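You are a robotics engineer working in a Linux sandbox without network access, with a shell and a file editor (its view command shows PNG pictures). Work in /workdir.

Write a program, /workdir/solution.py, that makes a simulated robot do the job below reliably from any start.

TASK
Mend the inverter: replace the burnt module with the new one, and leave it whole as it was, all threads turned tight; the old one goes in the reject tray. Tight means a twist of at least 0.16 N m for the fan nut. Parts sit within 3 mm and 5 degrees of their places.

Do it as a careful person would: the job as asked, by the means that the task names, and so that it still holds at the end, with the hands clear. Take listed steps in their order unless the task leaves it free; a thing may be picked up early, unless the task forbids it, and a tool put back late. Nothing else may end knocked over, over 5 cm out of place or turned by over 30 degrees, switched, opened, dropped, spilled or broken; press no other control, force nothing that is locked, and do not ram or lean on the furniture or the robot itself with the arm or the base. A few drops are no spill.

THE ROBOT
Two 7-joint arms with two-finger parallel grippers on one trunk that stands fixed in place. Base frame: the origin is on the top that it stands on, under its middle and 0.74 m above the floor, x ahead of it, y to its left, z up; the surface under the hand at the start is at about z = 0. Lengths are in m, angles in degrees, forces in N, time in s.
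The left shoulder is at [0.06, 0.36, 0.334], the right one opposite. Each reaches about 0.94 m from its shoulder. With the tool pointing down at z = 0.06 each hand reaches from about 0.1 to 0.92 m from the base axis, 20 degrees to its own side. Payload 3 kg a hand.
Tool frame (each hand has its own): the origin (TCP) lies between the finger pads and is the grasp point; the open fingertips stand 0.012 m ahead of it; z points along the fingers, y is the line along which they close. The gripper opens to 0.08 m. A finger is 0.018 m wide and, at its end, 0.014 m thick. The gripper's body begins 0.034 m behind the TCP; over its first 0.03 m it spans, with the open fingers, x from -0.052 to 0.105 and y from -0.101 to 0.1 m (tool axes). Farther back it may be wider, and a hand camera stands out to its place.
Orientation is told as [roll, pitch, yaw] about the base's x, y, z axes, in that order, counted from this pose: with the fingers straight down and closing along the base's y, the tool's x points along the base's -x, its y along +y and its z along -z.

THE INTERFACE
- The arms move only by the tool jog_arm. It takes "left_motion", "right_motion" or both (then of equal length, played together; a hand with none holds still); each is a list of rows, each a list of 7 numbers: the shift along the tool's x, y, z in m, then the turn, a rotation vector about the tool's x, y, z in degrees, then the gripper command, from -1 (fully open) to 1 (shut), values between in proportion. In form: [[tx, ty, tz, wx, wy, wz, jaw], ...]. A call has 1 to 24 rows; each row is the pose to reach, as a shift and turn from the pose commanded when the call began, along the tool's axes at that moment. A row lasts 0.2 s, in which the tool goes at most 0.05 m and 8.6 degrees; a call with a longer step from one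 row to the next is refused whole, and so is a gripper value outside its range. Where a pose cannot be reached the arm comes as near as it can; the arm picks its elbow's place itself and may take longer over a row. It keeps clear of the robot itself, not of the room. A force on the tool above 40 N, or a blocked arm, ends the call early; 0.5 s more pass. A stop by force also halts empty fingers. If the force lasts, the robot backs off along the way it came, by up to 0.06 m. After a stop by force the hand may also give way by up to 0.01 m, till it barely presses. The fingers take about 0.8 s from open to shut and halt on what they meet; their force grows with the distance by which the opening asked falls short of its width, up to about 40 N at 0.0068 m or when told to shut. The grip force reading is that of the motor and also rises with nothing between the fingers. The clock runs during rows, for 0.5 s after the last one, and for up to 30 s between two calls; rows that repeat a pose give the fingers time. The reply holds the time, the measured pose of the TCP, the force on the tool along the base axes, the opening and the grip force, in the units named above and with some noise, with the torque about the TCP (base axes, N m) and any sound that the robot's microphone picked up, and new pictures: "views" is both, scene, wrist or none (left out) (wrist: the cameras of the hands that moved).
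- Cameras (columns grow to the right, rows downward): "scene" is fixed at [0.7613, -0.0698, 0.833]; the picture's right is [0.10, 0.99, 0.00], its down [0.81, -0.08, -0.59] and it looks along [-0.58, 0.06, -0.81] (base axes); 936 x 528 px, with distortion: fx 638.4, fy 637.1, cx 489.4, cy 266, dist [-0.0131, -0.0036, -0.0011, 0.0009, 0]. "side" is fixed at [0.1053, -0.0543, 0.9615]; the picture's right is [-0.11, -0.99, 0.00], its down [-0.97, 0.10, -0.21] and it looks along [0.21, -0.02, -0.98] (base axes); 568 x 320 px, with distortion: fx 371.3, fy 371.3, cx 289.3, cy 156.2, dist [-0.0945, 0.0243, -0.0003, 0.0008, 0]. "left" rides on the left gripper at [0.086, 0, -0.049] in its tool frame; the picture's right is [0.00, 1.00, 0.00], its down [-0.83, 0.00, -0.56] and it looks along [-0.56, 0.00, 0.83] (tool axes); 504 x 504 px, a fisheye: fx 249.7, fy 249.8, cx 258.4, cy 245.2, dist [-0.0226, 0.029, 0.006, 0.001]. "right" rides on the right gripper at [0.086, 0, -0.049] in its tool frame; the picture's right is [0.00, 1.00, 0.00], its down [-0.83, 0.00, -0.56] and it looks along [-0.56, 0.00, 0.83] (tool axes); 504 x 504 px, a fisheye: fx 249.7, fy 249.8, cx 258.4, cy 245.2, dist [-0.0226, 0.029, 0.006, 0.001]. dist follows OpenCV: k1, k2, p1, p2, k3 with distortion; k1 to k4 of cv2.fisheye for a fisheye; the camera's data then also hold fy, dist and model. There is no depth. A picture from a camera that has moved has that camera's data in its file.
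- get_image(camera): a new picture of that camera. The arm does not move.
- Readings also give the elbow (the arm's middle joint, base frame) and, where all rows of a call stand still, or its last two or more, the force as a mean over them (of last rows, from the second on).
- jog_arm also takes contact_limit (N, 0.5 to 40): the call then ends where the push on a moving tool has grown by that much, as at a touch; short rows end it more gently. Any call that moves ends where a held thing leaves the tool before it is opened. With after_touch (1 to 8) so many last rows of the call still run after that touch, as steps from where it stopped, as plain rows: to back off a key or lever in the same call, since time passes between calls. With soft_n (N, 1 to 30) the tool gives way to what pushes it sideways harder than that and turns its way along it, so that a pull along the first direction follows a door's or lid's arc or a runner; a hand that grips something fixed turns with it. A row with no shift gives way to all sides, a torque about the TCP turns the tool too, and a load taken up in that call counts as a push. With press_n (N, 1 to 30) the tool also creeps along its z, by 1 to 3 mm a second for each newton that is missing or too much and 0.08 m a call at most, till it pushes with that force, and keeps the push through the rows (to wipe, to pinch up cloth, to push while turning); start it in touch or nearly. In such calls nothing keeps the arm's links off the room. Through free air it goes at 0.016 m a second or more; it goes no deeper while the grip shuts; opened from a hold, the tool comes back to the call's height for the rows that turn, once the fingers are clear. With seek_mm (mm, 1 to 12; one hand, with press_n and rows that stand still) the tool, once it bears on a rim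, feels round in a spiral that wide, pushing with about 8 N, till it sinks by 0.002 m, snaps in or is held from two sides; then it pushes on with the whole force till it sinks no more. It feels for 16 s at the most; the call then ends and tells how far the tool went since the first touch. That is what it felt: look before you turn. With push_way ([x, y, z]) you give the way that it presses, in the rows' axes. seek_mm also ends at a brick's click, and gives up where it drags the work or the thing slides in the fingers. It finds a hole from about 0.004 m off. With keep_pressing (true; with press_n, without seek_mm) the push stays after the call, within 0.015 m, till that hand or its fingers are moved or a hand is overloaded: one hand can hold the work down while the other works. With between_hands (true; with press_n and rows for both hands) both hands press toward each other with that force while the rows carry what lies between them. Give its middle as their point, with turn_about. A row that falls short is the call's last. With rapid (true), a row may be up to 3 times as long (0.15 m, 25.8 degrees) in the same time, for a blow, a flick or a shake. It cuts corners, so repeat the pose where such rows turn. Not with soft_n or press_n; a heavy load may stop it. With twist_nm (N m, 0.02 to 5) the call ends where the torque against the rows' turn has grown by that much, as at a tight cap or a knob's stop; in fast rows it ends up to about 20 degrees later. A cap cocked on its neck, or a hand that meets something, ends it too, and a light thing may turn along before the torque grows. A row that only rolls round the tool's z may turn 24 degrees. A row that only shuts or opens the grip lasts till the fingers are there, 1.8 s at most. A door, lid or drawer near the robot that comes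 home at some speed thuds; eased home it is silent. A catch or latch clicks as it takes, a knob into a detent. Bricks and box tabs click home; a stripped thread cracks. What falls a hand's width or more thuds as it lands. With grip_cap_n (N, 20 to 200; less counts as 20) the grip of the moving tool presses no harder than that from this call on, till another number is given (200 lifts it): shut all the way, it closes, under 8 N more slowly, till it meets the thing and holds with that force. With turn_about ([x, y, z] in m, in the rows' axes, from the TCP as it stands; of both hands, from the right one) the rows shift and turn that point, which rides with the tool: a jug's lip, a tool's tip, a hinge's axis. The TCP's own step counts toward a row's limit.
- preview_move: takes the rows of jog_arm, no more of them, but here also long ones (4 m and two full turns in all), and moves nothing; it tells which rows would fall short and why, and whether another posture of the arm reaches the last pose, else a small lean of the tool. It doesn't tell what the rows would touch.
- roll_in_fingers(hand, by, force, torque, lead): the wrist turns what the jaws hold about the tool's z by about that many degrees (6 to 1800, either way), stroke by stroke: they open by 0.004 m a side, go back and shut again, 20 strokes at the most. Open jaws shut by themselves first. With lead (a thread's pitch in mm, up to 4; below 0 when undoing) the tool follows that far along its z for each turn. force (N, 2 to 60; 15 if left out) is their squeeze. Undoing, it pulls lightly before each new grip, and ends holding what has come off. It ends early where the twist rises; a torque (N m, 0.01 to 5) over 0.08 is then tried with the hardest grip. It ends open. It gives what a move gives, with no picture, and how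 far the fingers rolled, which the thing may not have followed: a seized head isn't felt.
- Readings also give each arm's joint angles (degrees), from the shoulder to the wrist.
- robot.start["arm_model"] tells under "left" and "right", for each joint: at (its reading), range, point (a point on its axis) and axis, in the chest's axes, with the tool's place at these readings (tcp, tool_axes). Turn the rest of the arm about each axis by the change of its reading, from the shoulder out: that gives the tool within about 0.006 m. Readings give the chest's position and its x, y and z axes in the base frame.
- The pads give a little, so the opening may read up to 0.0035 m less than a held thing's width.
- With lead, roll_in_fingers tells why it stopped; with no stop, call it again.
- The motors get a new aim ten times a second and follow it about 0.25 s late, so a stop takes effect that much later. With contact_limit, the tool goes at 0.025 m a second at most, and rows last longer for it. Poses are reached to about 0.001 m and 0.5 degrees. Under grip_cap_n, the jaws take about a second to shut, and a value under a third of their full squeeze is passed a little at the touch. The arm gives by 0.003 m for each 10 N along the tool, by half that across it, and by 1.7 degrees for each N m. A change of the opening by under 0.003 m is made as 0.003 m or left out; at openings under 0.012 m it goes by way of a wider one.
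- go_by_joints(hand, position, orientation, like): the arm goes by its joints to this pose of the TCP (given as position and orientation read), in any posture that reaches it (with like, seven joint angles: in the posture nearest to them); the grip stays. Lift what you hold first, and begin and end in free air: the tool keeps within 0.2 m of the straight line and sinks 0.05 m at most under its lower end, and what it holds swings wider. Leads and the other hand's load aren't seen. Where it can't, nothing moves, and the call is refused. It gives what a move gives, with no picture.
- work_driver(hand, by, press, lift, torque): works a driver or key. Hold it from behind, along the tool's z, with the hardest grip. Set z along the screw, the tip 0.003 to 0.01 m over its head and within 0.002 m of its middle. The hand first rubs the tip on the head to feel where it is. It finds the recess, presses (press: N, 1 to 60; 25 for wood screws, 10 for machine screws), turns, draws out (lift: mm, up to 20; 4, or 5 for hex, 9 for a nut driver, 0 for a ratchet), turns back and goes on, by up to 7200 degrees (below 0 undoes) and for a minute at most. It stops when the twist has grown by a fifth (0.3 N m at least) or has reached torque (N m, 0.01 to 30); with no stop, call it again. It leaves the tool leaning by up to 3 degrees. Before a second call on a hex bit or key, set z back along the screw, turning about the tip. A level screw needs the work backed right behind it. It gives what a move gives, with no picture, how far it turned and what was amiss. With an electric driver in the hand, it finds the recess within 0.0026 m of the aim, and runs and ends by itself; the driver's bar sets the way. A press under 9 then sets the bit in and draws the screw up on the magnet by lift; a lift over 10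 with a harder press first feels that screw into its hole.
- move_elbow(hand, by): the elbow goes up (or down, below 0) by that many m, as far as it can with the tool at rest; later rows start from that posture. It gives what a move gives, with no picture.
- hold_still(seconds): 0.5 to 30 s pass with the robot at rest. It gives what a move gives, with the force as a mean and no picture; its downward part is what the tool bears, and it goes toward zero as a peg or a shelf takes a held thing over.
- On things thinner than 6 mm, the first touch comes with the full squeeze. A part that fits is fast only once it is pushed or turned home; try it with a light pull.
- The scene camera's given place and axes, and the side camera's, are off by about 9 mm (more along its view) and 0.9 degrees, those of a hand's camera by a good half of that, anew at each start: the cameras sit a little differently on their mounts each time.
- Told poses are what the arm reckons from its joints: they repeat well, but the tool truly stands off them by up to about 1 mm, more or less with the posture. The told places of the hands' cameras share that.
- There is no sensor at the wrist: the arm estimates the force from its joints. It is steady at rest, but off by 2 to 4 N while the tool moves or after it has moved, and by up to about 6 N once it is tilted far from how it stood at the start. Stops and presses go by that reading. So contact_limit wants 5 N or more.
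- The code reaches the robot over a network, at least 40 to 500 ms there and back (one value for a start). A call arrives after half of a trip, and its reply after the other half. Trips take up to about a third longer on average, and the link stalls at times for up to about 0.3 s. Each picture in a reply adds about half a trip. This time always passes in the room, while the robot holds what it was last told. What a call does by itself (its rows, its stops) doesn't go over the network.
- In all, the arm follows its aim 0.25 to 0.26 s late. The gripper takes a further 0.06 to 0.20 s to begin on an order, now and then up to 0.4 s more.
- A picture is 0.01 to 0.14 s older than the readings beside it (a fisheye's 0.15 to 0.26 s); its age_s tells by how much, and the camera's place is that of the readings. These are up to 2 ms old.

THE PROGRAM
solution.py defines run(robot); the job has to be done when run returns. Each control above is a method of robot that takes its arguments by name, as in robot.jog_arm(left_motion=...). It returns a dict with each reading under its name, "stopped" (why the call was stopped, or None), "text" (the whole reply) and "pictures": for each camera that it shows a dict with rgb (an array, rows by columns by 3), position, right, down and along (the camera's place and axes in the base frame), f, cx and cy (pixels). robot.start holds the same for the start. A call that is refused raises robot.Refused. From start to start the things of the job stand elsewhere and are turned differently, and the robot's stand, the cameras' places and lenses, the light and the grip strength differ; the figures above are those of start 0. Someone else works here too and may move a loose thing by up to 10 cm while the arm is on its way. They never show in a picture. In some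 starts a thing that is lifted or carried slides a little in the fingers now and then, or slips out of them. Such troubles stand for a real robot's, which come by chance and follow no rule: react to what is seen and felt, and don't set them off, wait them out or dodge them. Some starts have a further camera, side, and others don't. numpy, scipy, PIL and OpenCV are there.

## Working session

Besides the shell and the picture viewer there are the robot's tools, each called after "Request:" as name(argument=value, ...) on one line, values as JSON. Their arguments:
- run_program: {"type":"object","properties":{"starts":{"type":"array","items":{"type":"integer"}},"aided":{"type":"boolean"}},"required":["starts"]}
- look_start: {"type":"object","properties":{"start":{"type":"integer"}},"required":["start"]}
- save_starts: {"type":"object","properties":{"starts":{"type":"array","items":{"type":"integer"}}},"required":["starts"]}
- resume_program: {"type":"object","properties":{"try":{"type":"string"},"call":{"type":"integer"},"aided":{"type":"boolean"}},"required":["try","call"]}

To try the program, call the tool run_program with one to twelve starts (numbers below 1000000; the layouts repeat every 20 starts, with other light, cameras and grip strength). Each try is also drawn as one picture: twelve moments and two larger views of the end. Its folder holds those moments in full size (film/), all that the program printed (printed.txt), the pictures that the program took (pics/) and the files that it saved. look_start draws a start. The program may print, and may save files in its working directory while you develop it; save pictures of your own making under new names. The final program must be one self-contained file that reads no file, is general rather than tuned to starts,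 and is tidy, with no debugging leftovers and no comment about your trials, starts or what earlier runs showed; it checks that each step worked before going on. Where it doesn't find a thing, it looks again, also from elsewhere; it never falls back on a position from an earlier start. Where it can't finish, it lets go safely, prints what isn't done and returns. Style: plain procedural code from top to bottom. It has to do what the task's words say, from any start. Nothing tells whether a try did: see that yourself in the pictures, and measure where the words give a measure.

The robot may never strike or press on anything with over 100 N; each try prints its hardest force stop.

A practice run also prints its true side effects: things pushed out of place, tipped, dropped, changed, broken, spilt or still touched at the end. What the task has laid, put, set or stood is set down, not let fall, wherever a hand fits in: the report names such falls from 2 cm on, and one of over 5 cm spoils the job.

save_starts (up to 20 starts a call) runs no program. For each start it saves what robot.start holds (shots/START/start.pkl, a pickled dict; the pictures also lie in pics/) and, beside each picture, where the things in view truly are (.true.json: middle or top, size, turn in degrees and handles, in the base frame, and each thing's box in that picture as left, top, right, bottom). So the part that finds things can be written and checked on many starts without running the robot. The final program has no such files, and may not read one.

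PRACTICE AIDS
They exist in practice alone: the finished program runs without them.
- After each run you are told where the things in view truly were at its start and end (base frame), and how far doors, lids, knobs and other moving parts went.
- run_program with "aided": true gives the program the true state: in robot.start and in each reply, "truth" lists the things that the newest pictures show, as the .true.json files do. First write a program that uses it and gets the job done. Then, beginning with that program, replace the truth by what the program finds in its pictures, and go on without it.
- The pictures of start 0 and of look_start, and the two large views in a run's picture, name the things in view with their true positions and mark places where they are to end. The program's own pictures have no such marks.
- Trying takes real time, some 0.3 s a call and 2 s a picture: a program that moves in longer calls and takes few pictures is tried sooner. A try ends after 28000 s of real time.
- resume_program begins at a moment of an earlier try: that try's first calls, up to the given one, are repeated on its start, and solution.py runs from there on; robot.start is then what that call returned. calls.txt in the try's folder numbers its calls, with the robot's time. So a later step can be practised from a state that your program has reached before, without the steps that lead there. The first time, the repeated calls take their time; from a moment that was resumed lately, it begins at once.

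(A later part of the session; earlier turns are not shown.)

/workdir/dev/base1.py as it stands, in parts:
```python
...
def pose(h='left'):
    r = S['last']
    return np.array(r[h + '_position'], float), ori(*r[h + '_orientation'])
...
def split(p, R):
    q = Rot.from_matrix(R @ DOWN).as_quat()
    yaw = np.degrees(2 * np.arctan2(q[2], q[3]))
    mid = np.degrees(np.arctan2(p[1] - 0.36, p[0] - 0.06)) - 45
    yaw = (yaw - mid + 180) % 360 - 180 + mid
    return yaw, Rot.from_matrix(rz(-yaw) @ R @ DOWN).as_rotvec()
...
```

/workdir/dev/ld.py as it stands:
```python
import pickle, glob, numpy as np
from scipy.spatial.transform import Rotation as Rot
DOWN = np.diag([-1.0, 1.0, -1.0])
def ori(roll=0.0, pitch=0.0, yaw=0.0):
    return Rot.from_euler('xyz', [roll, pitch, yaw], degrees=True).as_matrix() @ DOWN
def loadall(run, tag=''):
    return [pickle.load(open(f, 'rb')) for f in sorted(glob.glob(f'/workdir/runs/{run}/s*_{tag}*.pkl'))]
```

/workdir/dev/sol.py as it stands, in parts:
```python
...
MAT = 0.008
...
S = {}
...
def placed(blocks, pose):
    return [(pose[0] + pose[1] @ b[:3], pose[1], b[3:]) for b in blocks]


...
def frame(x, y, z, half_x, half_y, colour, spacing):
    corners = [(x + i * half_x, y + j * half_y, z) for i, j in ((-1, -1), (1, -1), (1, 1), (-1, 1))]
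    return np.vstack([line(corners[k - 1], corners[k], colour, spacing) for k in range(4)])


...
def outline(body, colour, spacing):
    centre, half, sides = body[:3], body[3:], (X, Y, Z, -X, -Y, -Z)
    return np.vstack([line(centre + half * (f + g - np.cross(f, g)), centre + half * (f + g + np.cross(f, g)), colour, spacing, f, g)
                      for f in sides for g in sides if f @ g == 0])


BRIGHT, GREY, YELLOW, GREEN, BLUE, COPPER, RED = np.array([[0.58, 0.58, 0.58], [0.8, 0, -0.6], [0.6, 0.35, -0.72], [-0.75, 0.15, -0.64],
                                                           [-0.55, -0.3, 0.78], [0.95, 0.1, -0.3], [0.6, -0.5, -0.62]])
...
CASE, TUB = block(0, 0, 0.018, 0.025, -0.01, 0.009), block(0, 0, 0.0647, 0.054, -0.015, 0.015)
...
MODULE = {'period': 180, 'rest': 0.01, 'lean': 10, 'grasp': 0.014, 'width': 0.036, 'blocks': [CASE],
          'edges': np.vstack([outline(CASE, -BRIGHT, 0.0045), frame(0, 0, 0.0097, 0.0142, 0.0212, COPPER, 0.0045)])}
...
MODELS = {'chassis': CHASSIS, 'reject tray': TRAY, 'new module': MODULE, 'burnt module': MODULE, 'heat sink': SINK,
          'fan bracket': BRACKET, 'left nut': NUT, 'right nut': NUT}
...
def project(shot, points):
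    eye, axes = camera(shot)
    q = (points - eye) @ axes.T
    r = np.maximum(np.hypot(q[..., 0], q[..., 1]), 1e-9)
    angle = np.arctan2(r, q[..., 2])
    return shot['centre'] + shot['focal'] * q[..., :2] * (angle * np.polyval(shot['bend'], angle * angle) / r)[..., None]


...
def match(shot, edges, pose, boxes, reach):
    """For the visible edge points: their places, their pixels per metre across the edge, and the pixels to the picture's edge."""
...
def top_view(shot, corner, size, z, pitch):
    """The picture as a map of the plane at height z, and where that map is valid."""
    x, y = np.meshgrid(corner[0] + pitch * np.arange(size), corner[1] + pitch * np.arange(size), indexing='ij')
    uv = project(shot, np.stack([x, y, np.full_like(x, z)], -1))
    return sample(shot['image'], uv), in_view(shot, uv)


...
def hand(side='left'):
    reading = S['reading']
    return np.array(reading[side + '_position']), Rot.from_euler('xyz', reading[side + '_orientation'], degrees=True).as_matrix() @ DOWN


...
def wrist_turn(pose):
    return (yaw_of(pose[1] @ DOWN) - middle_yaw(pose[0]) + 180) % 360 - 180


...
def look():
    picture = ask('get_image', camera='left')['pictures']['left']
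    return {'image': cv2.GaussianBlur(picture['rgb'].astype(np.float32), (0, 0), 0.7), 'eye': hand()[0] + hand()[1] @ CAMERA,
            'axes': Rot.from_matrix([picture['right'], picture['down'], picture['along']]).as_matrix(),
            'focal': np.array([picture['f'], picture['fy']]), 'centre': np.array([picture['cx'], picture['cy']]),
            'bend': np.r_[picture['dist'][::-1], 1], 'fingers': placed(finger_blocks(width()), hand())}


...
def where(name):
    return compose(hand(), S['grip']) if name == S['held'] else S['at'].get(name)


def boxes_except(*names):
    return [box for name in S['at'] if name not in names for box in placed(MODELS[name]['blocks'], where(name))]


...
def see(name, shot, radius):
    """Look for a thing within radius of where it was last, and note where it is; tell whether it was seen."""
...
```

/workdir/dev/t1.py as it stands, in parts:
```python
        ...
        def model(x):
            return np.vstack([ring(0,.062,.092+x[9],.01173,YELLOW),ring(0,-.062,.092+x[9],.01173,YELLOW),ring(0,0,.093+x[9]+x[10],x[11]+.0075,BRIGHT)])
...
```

```bash
cd /workdir; ls runs | tail -20; ls runs/021_start0 | head -80; cat dev/t9.py; cat dev/t10.py
```

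```text
011_start10
011_start12
011_start14
011_start2
011_start5
012_start1
013_start1
014_start1
015_start1
016_start1
017_start1
018_start1
019_start1
020_start1
021_start0
021_start1
021_start10
021_start16
021_start17
021_start2
calls.txt
film
film.png
log.txt
pics
printed.txt
s001.pkl
s002.pkl
s003.pkl
s004.pkl
s005.pkl
s006.pkl
s007.pkl
s008.pkl
s009.pkl
s010.pkl
s011.pkl
s012.pkl
s013.pkl
s014.pkl
s015.pkl
s016.pkl
s017.pkl
s018.pkl
s019.pkl
s020.pkl
s021.pkl
s022.pkl
s023.pkl
s024.pkl
s025.pkl
s026.pkl
s027.pkl
s028.pkl
s029.pkl
s030.pkl
s031.pkl
s032.pkl
s033.pkl
s034.pkl
s035.pkl
s036.pkl
s037.pkl
s038.pkl
s039.pkl
s040.pkl
s041.pkl
s042.pkl
s043.pkl
s044.pkl
s045.pkl
s046.pkl
solution.py
import sys,time; sys.path.insert(0,'/workdir/dev')
import sol
from sol import *
from ld import loadall
import pickle
cal=pickle.load(open('/workdir/dev/cal1.pkl','rb'))
def shot_of(l):
    S['reading']=l['last']; sol.ask=lambda *a,**k:{'pictures':{'left':l['pic']}}
    return look()
def reset(): S.update(opening=0.08, mount=np.zeros(6), at={}, held=None, grip=None, spots={}, blocked=[], far=1.0, strokes={}, fitted={'burnt module', 'heat sink', 'fan bracket', *NUTS})
_fit=sol.fit; Q=[]
def f(*a,**k):
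    r=_fit(*a,**k); Q.append(round(float(r[1]),2)); return r
sol.fit=f
sol.reachable=lambda g: abs(wrist_turn(g))<152
if __name__=='__main__':
  for st in (1,2,5,10,12,14,16,17):
    reset(); l=loadall('009_start%d'%st,'over')[0]; s=shot_of(l)
    for name in ('chassis','reject tray','new module'):
        Q.clear(); t0=time.time(); ok=see(name,s,.4); print(st,name,ok,sorted(Q)[::-1][:5],where(name)[0].round(4) if ok else '',round(tilt_of(where(name)[1])) if ok else '','%.1fs'%(time.time()-t0))
        if name=='chassis': S['mount']=cal[st][0]; see(name,s,.016); map_the_mat(s); print('  far-cx',S['far']-where('chassis')[0][0], S['mat'].sum())
    c=where('chassis')[0]
    for name in (*NUTS,'fan bracket','heat sink'):
        S['fitted'].discard(name); S['held']=name; S['grip']=inverse(grasp_on(MODELS[name])); S['reading']['left_gripper_width']=MODELS[name]['width']
        t0=time.time()
        try:
            p=free_spot(name); print('   ',name,(p[0]-c).round(3),yaw_of(p[1]).round(),'%.1fs'%(time.time()-t0)); S['at'][name]=p
        except Trouble as t: print('   ',t)
        S['held']=None
    S['fitted'].discard('burnt module'); S['at'].pop('burnt module')
    try: print('    grasp',choose_grasp('new module'))
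    except Trouble as t: print('   ',t)
from t9 import *
import json,glob
ims=[]
for st in range(20):
    T={}
    for f in glob.glob(f'/workdir/shots/{st}/pics/*.true.json'):
        j=json.load(open(f)); j=j if isinstance(j,list) else j.get('things',j)
        for t in j:
            if 'centre' in t: T.setdefault(t['name'],t)
    reset(); S['reading']=pickle.load(open(f'/workdir/shots/{st}/start.pkl','rb'))
    c=np.r_[T['fan bracket']['centre'][:2],0]; S['at']['chassis']=c,LEVEL
    S['at'].update({p:seat(p) for p in S['fitted']}); S['at']['reject tray']=c+[-.017,-.315,.023],LEVEL
    t=T['new module']; R=turned(Y,-t['tilt'])@turned(Z,t['yaw']+90); S['at']['new module']=np.array(t['centre']),R
    x,y=np.meshgrid(.005*np.arange(200),.005*np.arange(200)-.5,indexing='ij'); u,v=x-c[0],y-c[1]
    m=(u>-.125)&(u<.171)&(abs(v)<.388)&~((abs(u+.047)<.042)&(abs(v+.175)<.047))&~((abs(u+.017)<.07)&(abs(v+.32)<.063))&~((abs(u-.018)<.085)&(abs(v)<.105))
    S['mat']=m; S['far']=c[0]+.203; out=[]
    for name in ('heat sink','fan bracket',*NUTS):
        try: p=free_spot(name); out.append('%s %d'%((p[0]-c)[:2].round(2),yaw_of(p[1]).round()))
        except Trouble as e: out.append('NONE')
    for n,p in S['spots'].items(): S['at'][n]=p; S['fitted'].discard(n)
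    S['fitted'].discard('burnt module'); S['at'].pop('burnt module')
    g=[round(gap(placed(hand_blocks(opening_for(MODULE,grasp_on(MODULE,k))),compose(where('new module'),grasp_on(MODULE,k))),obstacles('new module'))*1e3) for k in (-90,90,0,180)]
    w=[round(wrist_turn(compose(where('new module'),grasp_on(MODULE,k)))) for k in (-90,90,0,180)]
    try: p=free_spot('new module'); out.append('%s %d'%((p[0]-c)[:2].round(2),yaw_of(p[1]).round()))
    except Trouble as e: out.append('NONE')
    try: gr=choose_grasp('new module'); r=(round(yaw_of(gr[1]@DOWN)),round(tilt_of(gr[1]@DOWN)),round(1e3*gap(placed(hand_blocks(opening_for(MODULE,gr)),compose(where('new module'),gr)),obstacles('new module'))))
    except Trouble: r=None
    print(st,c[:2],g,w,r,'NONE' in out)
```

```bash
cd /workdir && grep -n "preview\|!!\|>>" runs/021_start17/log.txt | tail -60 | cut -c1-330
```

```text
292:  preview ['left hand would fall short: row 7, 8 (row 7: the arm would meet the other arm; short by 0.047 m and 12.0 degrees; no clear posture reaches the last pose from here; it does with the tool turned by [-26']
293:  preview ['left hand would fall short: row 7, 8 (row 7: the arm would meet the other arm; short by 0.058 m and 7.0 degrees; no clear posture reaches the last pose from here; it does with the tool turned by [-7.0']
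294:  preview ['left hand would fall short: row 10, 11, 12, 13, 14, 15 (row 10: the arm would meet the other arm; short by 0.011 m and 105.0 degrees; no clear posture reaches the last pose from here)']
295:  preview ['left hand would fall short: row 6, 7 (row 6: the arm would meet the other arm; short by 0.038 m and 7.0 degrees; no clear posture reaches the last pose from here)']
296:  preview ['left hand would fall short: row 10, 11, 12, 13, 14, 15 (row 10: the arm would meet the other arm; short by 0.01 m and 101.0 degrees; no clear posture reaches the last pose from here)']
297:  preview ['left hand would fall short: row 7, 8 (row 7: the arm would meet the other arm; short by 0.059 m and 10.0 degrees; no clear posture reaches the last pose from here)']
298:  preview ['left hand would fall short: row 10, 11, 12, 13, 14, 15 (row 10: the arm would meet the other arm; short by 0.011 m and 107.0 degrees; no clear posture reaches the last pose from here)']
299:!! reject the reject tray is out of reach
300:>> withdraw []
302:>> free_spot ['burnt module']
303:  preview ['every row is in reach']
305:>> set_down []
313:>> reject ['burnt module']
314:>> choose_grasp ['burnt module']
315:  preview ['every row is in reach']
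330:  preview ['left hand would fall short: row 7, 8 (row 7: the arm would meet the other arm; short by 0.047 m and 8.0 degrees; no clear posture reaches the last pose from here)']
331:  preview ['left hand would fall short: row 7, 8 (row 7: the arm would meet the other arm; short by 0.046 m and 12.0 degrees; no clear posture reaches the last pose from here; it does with the tool turned by [-26']
332:  preview ['left hand would fall short: row 7, 8 (row 7: the arm would meet the other arm; short by 0.047 m and 5.0 degrees; no clear posture reaches the last pose from here; it does with the tool turned by [-7.0']
333:  preview ['left hand would fall short: row 10, 11, 12, 13, 14, 15 (row 10: the arm would meet the other arm; short by 0.01 m and 104.0 degrees; no clear posture reaches the last pose from here)']
334:  preview ['left hand would fall short: row 6, 7 (row 6: the arm would meet the other arm; short by 0.04 m and 7.0 degrees; no clear posture reaches the last pose from here)']
335:  preview ['left hand would fall short: row 10, 11, 12, 13, 14, 15 (row 10: the arm would meet the other arm; short by 0.01 m and 101.0 degrees; no clear posture reaches the last pose from here)']
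336:  preview ['left hand would fall short: row 7, 8 (row 7: the arm would meet the other arm; short by 0.059 m and 10.0 degrees; no clear posture reaches the last pose from here)']
337:  preview ['left hand would fall short: row 10, 11, 12, 13, 14, 15 (row 10: the arm would meet the other arm; short by 0.011 m and 107.0 degrees; no clear posture reaches the last pose from here)']
338:!! reject the reject tray is out of reach
339:>> withdraw []
341:>> free_spot ['burnt module']
342:  preview ['every row is in reach']
344:>> set_down []
352:>> reject ['burnt module']
353:>> choose_grasp ['burnt module']
354:  preview ['every row is in reach']
368:  preview ['left hand would fall short: row 7, 8 (row 7: the arm would meet the other arm; short by 0.047 m and 8.0 degrees; no clear posture reaches the last pose from here)']
369:  preview ['left hand would fall short: row 7, 8 (row 7: the arm would meet the other arm; short by 0.046 m and 12.0 degrees; no clear posture reaches the last pose from here; it does with the tool turned by [-26']
370:  preview ['left hand would fall short: row 7, 8 (row 7: the arm would meet the other arm; short by 0.047 m and 5.0 degrees; another posture of the arm reaches the last pose)']
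371:  preview ['left hand would fall short: row 10, 11, 12, 13, 14, 15 (row 10: the arm would meet the other arm; short by 0.01 m and 104.0 degrees; no clear posture reaches the last pose from here)']
372:  preview ['left hand would fall short: row 6, 7 (row 6: the arm would meet the other arm; short by 0.04 m and 8.0 degrees; no clear posture reaches the last pose from here)']
373:  preview ['left hand would fall short: row 10, 11, 12, 13, 14, 15 (row 10: the arm would meet the other arm; short by 0.01 m and 101.0 degrees; no clear posture reaches the last pose from here)']
374:  preview ['left hand would fall short: row 7, 8 (row 7: the arm would meet the other arm; short by 0.059 m and 10.0 degrees; no clear posture reaches the last pose from here)']
375:  preview ['left hand would fall short: row 10, 11, 12, 13, 14, 15 (row 10: the arm would meet the other arm; short by 0.011 m and 107.0 degrees; no clear posture reaches the last pose from here)']
376:!! reject the reject tray is out of reach
377:>> withdraw []
379:>> free_spot ['burnt module']
380:  preview ['every row is in reach']
382:>> set_down []
390:>> reject ['burnt module']
391:>> choose_grasp ['burnt module']
392:  preview ['every row is in reach']
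407:  preview ['left hand would fall short: row 7, 8 (row 7: the arm would meet the other arm; short by 0.047 m and 8.0 degrees; no clear posture reaches the last pose from here)']
408:  preview ['left hand would fall short: row 7, 8 (row 7: the arm would meet the other arm; short by 0.047 m and 12.0 degrees; no clear posture reaches the last pose from here; it does with the tool turned by [-26']
409:  preview ['left hand would fall short: row 7, 8 (row 7: the arm would meet the other arm; short by 0.046 m and 5.0 degrees; no clear posture reaches the last pose from here; it does with the tool turned by [-7.0']
410:  preview ['left hand would fall short: row 10, 11, 12, 13, 14, 15 (row 10: the arm would meet the other arm; short by 0.011 m and 105.0 degrees; no clear posture reaches the last pose from here)']
411:  preview ['left hand would fall short: row 6, 7 (row 6: the arm would meet the other arm; short by 0.04 m and 8.0 degrees; no clear posture reaches the last pose from here)']
412:  preview ['left hand would fall short: row 10, 11, 12, 13, 14, 15 (row 10: the arm would meet the other arm; short by 0.01 m and 102.0 degrees; no clear posture reaches the last pose from here)']
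413:  preview ['left hand would fall short: row 7, 8 (row 7: the arm would meet the other arm; short by 0.059 m and 10.0 degrees; no clear posture reaches the last pose from here)']
414:  preview ['left hand would fall short: row 10, 11, 12, 13, 14, 15 (row 10: the arm would meet the other arm; short by 0.011 m and 107.0 degrees; no clear posture reaches the last pose from here)']
415:!! reject the reject tray is out of reach
416:>> withdraw []
418:>> free_spot ['burnt module']
419:  preview ['every row is in reach']
421:>> set_down []
```

```bash
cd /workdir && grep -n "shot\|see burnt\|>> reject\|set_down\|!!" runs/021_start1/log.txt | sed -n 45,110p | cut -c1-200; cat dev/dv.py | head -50
```

```text
293:  shot 30
294:  see burnt module 0.016 True [0.68, 0.67, 0.61] [336.6, -373.4, 24.0] y-0.4 t1.6 err [-0.4, -0.4, 2.0] yaw 0.0 tilt 0 0.0s
296:  shot 31
297:  see burnt module 0.016 False [0.47, 0.47, 0.46]  err [-0.4, -0.4, 2.0] yaw 0.0 tilt 0 0.1s
298:  see burnt module 0.14 False [0.47, 0.47, 0.34, 0.29]  err [-0.4, -0.4, 2.0] yaw 0.0 tilt 0 0.2s
301:  shot 32
302:  see burnt module 0.4 False [0.93, 0.92, 0.92, 0.91]  err [-0.4, -0.4, 2.0] yaw 0.0 tilt 0 0.6s
304:  shot 33
305:  see burnt module 0.4 False [0.92, 0.92, 0.79, 0.75]  err [-0.4, -0.4, 2.0] yaw 0.0 tilt 0 0.7s
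307:  shot 34
308:  see burnt module 0.4 False [1.0, 1.0, 1.0, 0.84]  err [-0.4, -0.4, 2.0] yaw 0.0 tilt 0 0.6s
310:  shot 35
311:  see burnt module 0.4 False [0.95, 0.95, 0.94, 0.93]  err [-0.4, -0.4, 2.0] yaw 0.0 tilt 0 0.8s
312:!! reject the burnt module is nowhere to be seen
315:>> reject ['burnt module']
320:  shot 36
321:  see burnt module 0.016 False [0.59, 0.55, 0.55]  err [-0.4, -0.4, 2.0] yaw 0.0 tilt 0 0.0s
322:  see burnt module 0.14 False [0.59, 0.55, 0.55, 0.47]  err [-0.4, -0.4, 2.0] yaw 0.0 tilt 0 0.1s
324:  shot 37
325:  see burnt module 0.4 False [0.97, 0.95, 0.95, 0.65]  err [-0.4, -0.4, 2.0] yaw 0.0 tilt 0 0.9s
327:  shot 38
328:  see burnt module 0.4 False [0.93, 0.93, 0.9, 0.66]  err [-0.4, -0.4, 2.0] yaw 0.0 tilt 0 0.7s
330:  shot 39
331:  see burnt module 0.4 False [1.0, 1.0, 0.99, 0.63]  err [-0.4, -0.4, 2.0] yaw 0.0 tilt 0 0.6s
335:  shot 40
336:  see burnt module 0.4 False [0.98, 0.97, 0.97, 0.96]  err [-0.4, -0.4, 2.0] yaw 0.0 tilt 0 0.6s
337:!! reject the burnt module is nowhere to be seen
340:>> reject ['burnt module']
345:  shot 41
346:  see burnt module 0.016 False [0.61, 0.58, 0.57]  err [-0.4, -0.4, 2.0] yaw 0.0 tilt 0 0.0s
347:  see burnt module 0.14 False [0.59, 0.58, 0.53, 0.47]  err [-0.4, -0.4, 2.0] yaw 0.0 tilt 0 0.1s
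349:  shot 42
350:  see burnt module 0.4 False [1.0, 1.0, 1.0, 0.99]  err [-0.4, -0.4, 2.0] yaw 0.0 tilt 0 0.6s
352:  shot 43
353:  see burnt module 0.4 False [0.93, 0.93, 0.92, 0.73]  err [-0.4, -0.4, 2.0] yaw 0.0 tilt 0 0.6s
355:  shot 44
356:  see burnt module 0.4 False [1.0, 1.0, 1.0, 0.93]  err [-0.4, -0.4, 2.0] yaw 0.0 tilt 0 0.6s
358:  shot 45
359:  see burnt module 0.4 False [0.97, 0.97, 0.97, 0.96]  err [-0.4, -0.4, 2.0] yaw 0.0 tilt 0 0.6s
360:!! reject the burnt module is nowhere to be seen
363:>> reject ['burnt module']
368:  shot 46
369:  see burnt module 0.016 False [0.58, 0.57, 0.53]  err [-0.4, -0.4, 2.0] yaw 0.0 tilt 0 0.1s
370:  see burnt module 0.14 False [0.61, 0.6, 0.58, 0.47]  err [-0.4, -0.4, 2.0] yaw 0.0 tilt 0 0.1s
372:  shot 47
373:  see burnt module 0.4 False [1.0, 0.99, 0.99, 0.98]  err [-0.4, -0.4, 2.0] yaw 0.0 tilt 0 0.7s
375:  shot 48
376:  see burnt module 0.4 False [0.93, 0.92, 0.92, 0.58]  err [-0.4, -0.4, 2.0] yaw 0.0 tilt 0 0.6s
378:  shot 49
379:  see burnt module 0.4 False [1.0, 1.0, 1.0, 0.84]  err [-0.4, -0.4, 2.0] yaw 0.0 tilt 0 0.5s
383:  shot 50
384:  see burnt module 0.4 False [1.0, 1.0, 1.0, 0.92]  err [-0.4, -0.4, 2.0] yaw 0.0 tilt 0 0.6s
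385:!! reject the burnt module is nowhere to be seen
import sys; sys.path.insert(0,'/workdir/dev')
import vis
from vis import *
from ld import *
CAM = np.array([0.086, 0, -0.049])
cal=pickle.load(open('/workdir/dev/cal1.pkl','rb'))
def shot(l):
    pic=l['pic']; p=np.array(l['last']['left_position']); R=ori(*l['last']['left_orientation']); w=l['last']['left_gripper_width']
    return {'rgb': pic['rgb'], 'image': cv2.GaussianBlur(pic['rgb'].astype(np.float32), (0, 0), 0.7), 'p': p+R@CAM,
            'R': Rot.from_matrix(np.array([pic['right'], pic['down'], pic['along']], float)).as_matrix(),
            'f': np.array([pic['f'], pic['fy']]), 'c': np.array([pic['cx'], pic['cy']]), 'k': np.r_[np.array(pic['dist'])[::-1], 1], 'fingers': placed(finger_blocks(w),(p,R)), 'tcp':(p,R)}
def truth(L, name):
    for l in L:
        for t in l['r'].get('truth', []):
            if t['name']==name and 'centre' in t: return t
def tpose(t): return np.array(t['centre'],float), rz(t['yaw']+90)
def draw(s, model, pose, others=(), k=2.0, box=None, size=None):
    P,_,off,_=match(s,model['edges'],pose,placed(model['blocks'],pose)+list(others),2)
    uv=project(s,P); im=s['rgb']
    if size:
        c=project(s,pose[0][None])[0]; x0,y0=np.clip(c-size/2,0,504-size).astype(int); box=(x0,y0,x0+size,y0+size)
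    box=box or (0,0,504,504)
    im=cv2.resize(im[box[1]:box[3],box[0]:box[2]],None,fx=k,fy=k,interpolation=cv2.INTER_CUBIC)
    for p,o in zip(uv,off): cv2.circle(im,tuple(np.round((p-box[:2]+.5)*k-.5).astype(int).tolist()),1,(0,255,0) if abs(o)<.9 else (255,0,0),-1)
    return im
def save(ims, cols, out='view/a.png'):
    ims=list(ims)
    while len(ims)%cols: ims.append(ims[0]*0)
    cv2.imwrite('/workdir/'+out,np.vstack([np.hstack(ims[i:i+cols]) for i in range(0,len(ims),cols)])[:,:,::-1])
def dims_fit(build, D, views, spread, reaches=(5,4,3,2,2,2)):
    names=list(D); d=np.array([D[n] for n in names])*1e-3; poses=[v[2] for v in views]
    for reach in reaches:
        m=build(**dict(zip(names,d))); dE=[(build(**dict(zip(names,d+1e-6*e)))['edges'][:,:3]-m['edges'][:,:3])/1e-6 for e in np.eye(len(d))]
        A=np.eye(len(d))*1e5; b=np.zeros(len(d)); qs=[]
        for i,(st,s,p0) in enumerate(views):
            S['mount']=cal[st][0]; poses[i],q=fit([s],m,p0 if reach>3 else (np.r_[poses[i][0][:2],p0[0][2]],poses[i][1]),spread,reaches=(reach,reach)); qs.append(q); pose=poses[i]
            P,sl,off,seen=match(s,m['edges'],pose,placed(m['blocks'],pose),reach); w=(off<99)/(1+(off/(reach/3))**2)
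            Jp=np.c_[sl@pose[1],np.cross(P-pose[0],sl)@pose[1]]; Jd=np.stack([(sl@pose[1]*e[seen]).sum(1) for e in dE],1)
            H=(Jp.T*w)@Jp+np.diag(np.r_[spread[:3],np.radians(spread[3:])]**-2.); B=(Jp.T*w)@Jd
            A+=(Jd.T*w)@Jd-B.T@np.linalg.solve(H,B); b+=(Jd.T*w)@off-B.T@np.linalg.solve(H,(Jp.T*w)@off)
        d=d+np.linalg.solve(A,b)
    print({n:round(v*1e3,2) for n,v in zip(names,d.tolist())}, 'q',np.round(qs,2).tolist())
    return m,poses
```

```bash
cd /workdir && cat > dev/rp.py <<'EOF'
import sys,time,pickle,glob; sys.path.insert(0,'/workdir/dev')
import sol
from sol import *
_fit=sol.fit; Q=[]
def _f(*a,**k):
    r=_fit(*a,**k); Q.append(round(float(r[1]),2)); return r
sol.fit=_f
sol.reachable=lambda g: abs(wrist_turn(g))<152
def load(run,n):
    d=pickle.load(open('/workdir/runs/%s/s%03d.pkl'%(run,n),'rb'))
    S.clear(); S.update(d['S']); S['truth']=d['truth']
    pic=dict(d['pic']); pic['rgb']=cv2.imdecode(pic['rgb'],1)
    sol.ask=lambda *a,**k:{'pictures':{'left':pic}}
    s=look(); s['rgb']=pic['rgb']; return s
def truth(name): return [t for t in S['truth'] if t['name']==name]
def draw(s, model=None, pose=None, others=(), k=2.0, box=None, size=None):
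    im=s['rgb']
    if size:
        c=project(s,pose[0][None])[0]; x0,y0=np.clip(c-size/2,0,504-size).astype(int); box=(x0,y0,x0+size,y0+size)
    box=box or (0,0,504,504)
    im=cv2.resize(im[box[1]:box[3],box[0]:box[2]],None,fx=k,fy=k,interpolation=cv2.INTER_CUBIC)
    if model:
        P,_,off=match(s,model['edges'],pose,placed(model['blocks'],pose)+list(others),2)
        for p,o in zip(project(s,P),off): cv2.circle(im,tuple(np.round((p-box[:2]+.5)*k-.5).astype(int).tolist()),1,(0,255,0) if abs(o)<.9 else (255,0,0),-1)
    return im
def save(ims, cols, out='view/a.png'):
    ims=list(ims)
    while len(ims)%cols: ims.append(ims[0]*0)
    cv2.imwrite('/workdir/'+out,np.vstack([np.hstack(ims[i:i+cols]) for i in range(0,len(ims),cols)])[:,:,::-1])
EOF
grep -n "shot\|see burnt\|>> reject\|set_down\|inhand" runs/021_start1/log.txt | sed -n 34,46p | cut -c1-160
cat > /tmp/a.py <<'EOF'
import sys; sys.path.insert(0,'/workdir/dev')
from rp import *
ims=[]
for n in (27,28,29,30,31,36):
    s=load('021_start1',n); ims.append(draw(s,MODULE,where('burnt module'),boxes_except('burnt module'),k=3,size=150))
save(ims,3)
EOF
python3 /tmp/a.py
```

```text
261:>> set_down []
267:  shot 25
268:  see burnt module 0.016 False [0.58, 0.54, 0.53]  err [-0.3, -0.1, 0.6] yaw 0.0 tilt 0 0.1s
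269:  see burnt module 0.14 False [0.62, 0.56, 0.54, 0.44]  err [-0.3, -0.1, 0.6] yaw 0.0 tilt 0 0.1s
271:  shot 26
272:  see burnt module 0.4 False [0.91, 0.91, 0.91, 0.66]  err [-0.3, -0.1, 0.6] yaw 0.0 tilt 0 0.5s
274:  shot 27
275:  see burnt module 0.4 False [0.99, 0.97, 0.86, 0.67]  err [-0.3, -0.1, 0.6] yaw 0.0 tilt 0 0.7s
277:  shot 28
278:  see burnt module 0.4 False [1.0, 1.0, 1.0, 0.61]  err [-0.3, -0.1, 0.6] yaw 0.0 tilt 0 0.6s
282:  shot 29
283:  see burnt module 0.4 False [0.97, 0.96, 0.93, 0.91]  err [-0.3, -0.1, 0.6] yaw 0.0 tilt 0 0.6s
284:!! set_down the burnt module is nowhere to be seen
```

View /workdir/view/a.png

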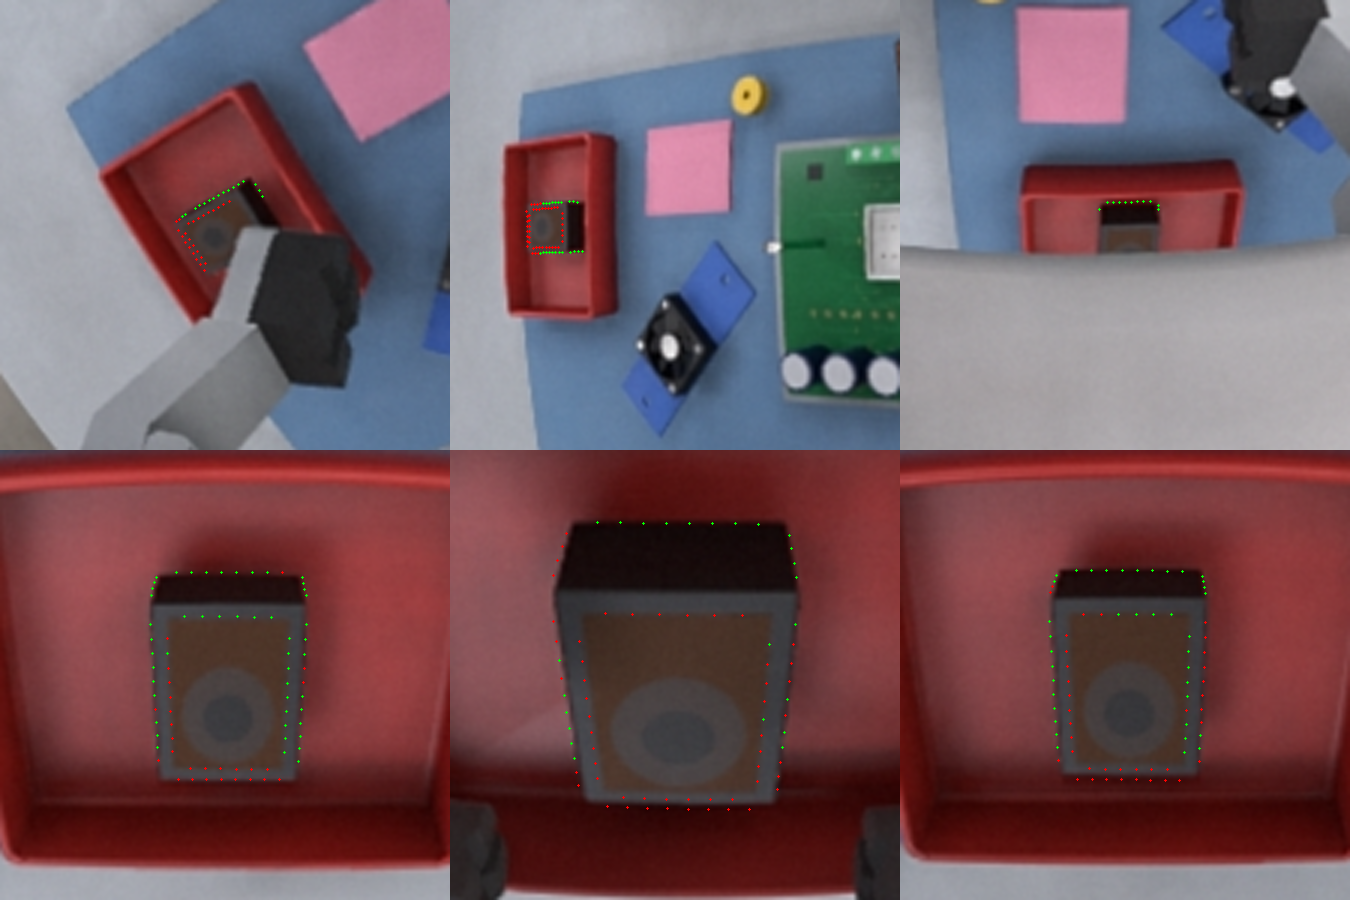

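```bash
cd /workdir && cat > /tmp/a.py <<'EOF'
import sys; sys.path.insert(0,'/workdir/dev')
from rp import *
B={**MODULE,'edges':np.vstack([outline(CASE,np.array([-.95,-.2,-.2]),.0045),frame(0,0,.0097,.0142,.0212,GREY,.0045)])}
sol.MODELS['burnt module']=B
import re
for st in (0,1,10,17):
    run='021_start%d'%st; L=open('/workdir/runs/%s/log.txt'%run).read().split('\n'); ns=[]
    for i,l in enumerate(L):
        if l.startswith('  shot') and ('see burnt' in L[i+1]): ns.append(int(l.split()[1]))
    for n in ns[:9]:
        s=load(run,n); Q.clear(); ok=see('burnt module',s,.016); t=truth('burnt module')
        print(st,n,ok,sorted(Q)[::-1][:3],((where('burnt module')[0]-t[0]['centre'])*1e3).round(1) if t and 'centre' in t[0] else '', hand()[0].round(2))
ims=[]
for st in (0,2,16):
    run='021_start%d'%st
    mount=None
    s=load(run,6); mount=S['mount']; mat=S['mat']; row=[]
    for n in (1,2,3,4):
        s=load(run,n); S['mount']=mount; v,ok=top_view(s,(0.05,-.5),200,MAT,.005)
        r,g,b=cv2.split(v); bl=ok&(b>1.4*r)&(b>g); v=v*ok[...,None]; v=v.astype(np.uint8)
        row.append(cv2.resize(np.vstack([v[:110],np.uint8(bl[:110,:,None]*[255,255,255])]),None,fx=1.7,fy=1.7))
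    ims+=row
save(ims,4)
EOF
python3 /tmp/a.py
```

```text
0 45 True [0.88, 0.88, 0.86] [ 0.8  0.2 -0.4] [ 0.29 -0.27  0.14]
0 46 True [0.68, 0.68, 0.68] [2.2 2.8 0.8] [ 0.36 -0.    0.33]
1 25 True [0.86, 0.84, 0.61] [-0.5 -0.9 -0.4] [ 0.34 -0.37  0.14]
1 26 True [0.68, 0.66, 0.55] [-0.6  0.6 -0.5] [0.36 0.   0.33]
1 27 False [0.68, 0.68, 0.44] [-0.3 -0.1  0.6] [ 0.33 -0.17  0.3 ]
1 28 False [0.58, 0.57, 0.55] [-0.3 -0.1  0.6] [0.4  0.12 0.33]
1 29 False [0.07, 0.05, 0.05] [-0.3 -0.1  0.6] [ 0.3  -0.05  0.28]
1 30 True [0.86, 0.86, 0.62] [-0.4 -1.2 -0.6] [ 0.34 -0.37  0.14]
1 31 True [0.79, 0.79, 0.43] [-0.3 -1.   0.3] [ 0.34 -0.37  0.07]
1 32 True [0.68, 0.68, 0.63] [-0.2  2.7  1.7] [0.36 0.   0.33]
1 33 False [0.63, 0.63, 0.42] [-0.4 -0.4  2. ] [ 0.33 -0.17  0.3 ]
10 25 True [0.82, 0.82, 0.51] [ 1.2 -0.8  1.6] [ 0.24 -0.27  0.14]
10 26 True [0.71, 0.71, 0.71] [2.9 0.9 3.4] [0.36 0.   0.33]
10 27 False [0.64, 0.64, 0.38] [ 1.4 -0.7  3.5] [ 0.33 -0.17  0.3 ]
10 28 False [0.66, 0.66, 0.64] [ 1.4 -0.7  3.5] [0.4  0.12 0.33]
10 29 False [0.66, 0.64, 0.59] [ 1.4 -0.7  3.5] [ 0.3  -0.05  0.28]
10 30 True [0.79, 0.78, 0.78] [ 1.2 -0.6  1.5] [ 0.24 -0.27  0.14]
10 31 False [0.67, 0.66, 0.44] [ 1.4 -0.7  3.5] [0.36 0.   0.33]
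10 32 True [0.68, 0.67, 0.67] [ 1.9 -0.8  3.2] [ 0.33 -0.17  0.3 ]
10 33 True [0.7, 0.67, 0.66] [3.7 1.5 1. ] [0.4  0.12 0.33]
17 24 True [1.0, 1.0, 1.0] [ 1.3 -0.5 -0.8] [0.39 0.09 0.14]
17 25 True [1.0, 1.0, 1.0] [ 1.3 -0.4 -0.7] [0.39 0.09 0.14]
17 26 True [1.0, 1.0, 0.46] [ 1.2 -0.6 -0.1] [0.39 0.09 0.06]
17 27 True [1.0, 1.0, 0.47] [ 0.4 -0.5 -1.3] [0.39 0.09 0.14]
17 28 True [1.0, 1.0, 1.0] [ 0.3 -0.5 -0.7] [0.39 0.09 0.14]
17 29 True [1.0, 1.0, 0.45] [ 0.5 -0.5 -0.2] [0.39 0.09 0.06]
17 30 True [1.0, 1.0, 1.0] [ 0.7 -0.7 -1. ] [0.39 0.09 0.14]
17 31 True [1.0, 1.0, 1.0] [ 0.7 -0.6 -1. ] [0.39 0.09 0.14]
17 32 True [1.0, 1.0, 0.45] [ 0.6 -0.3  0.1] [0.39 0.09 0.06]
```

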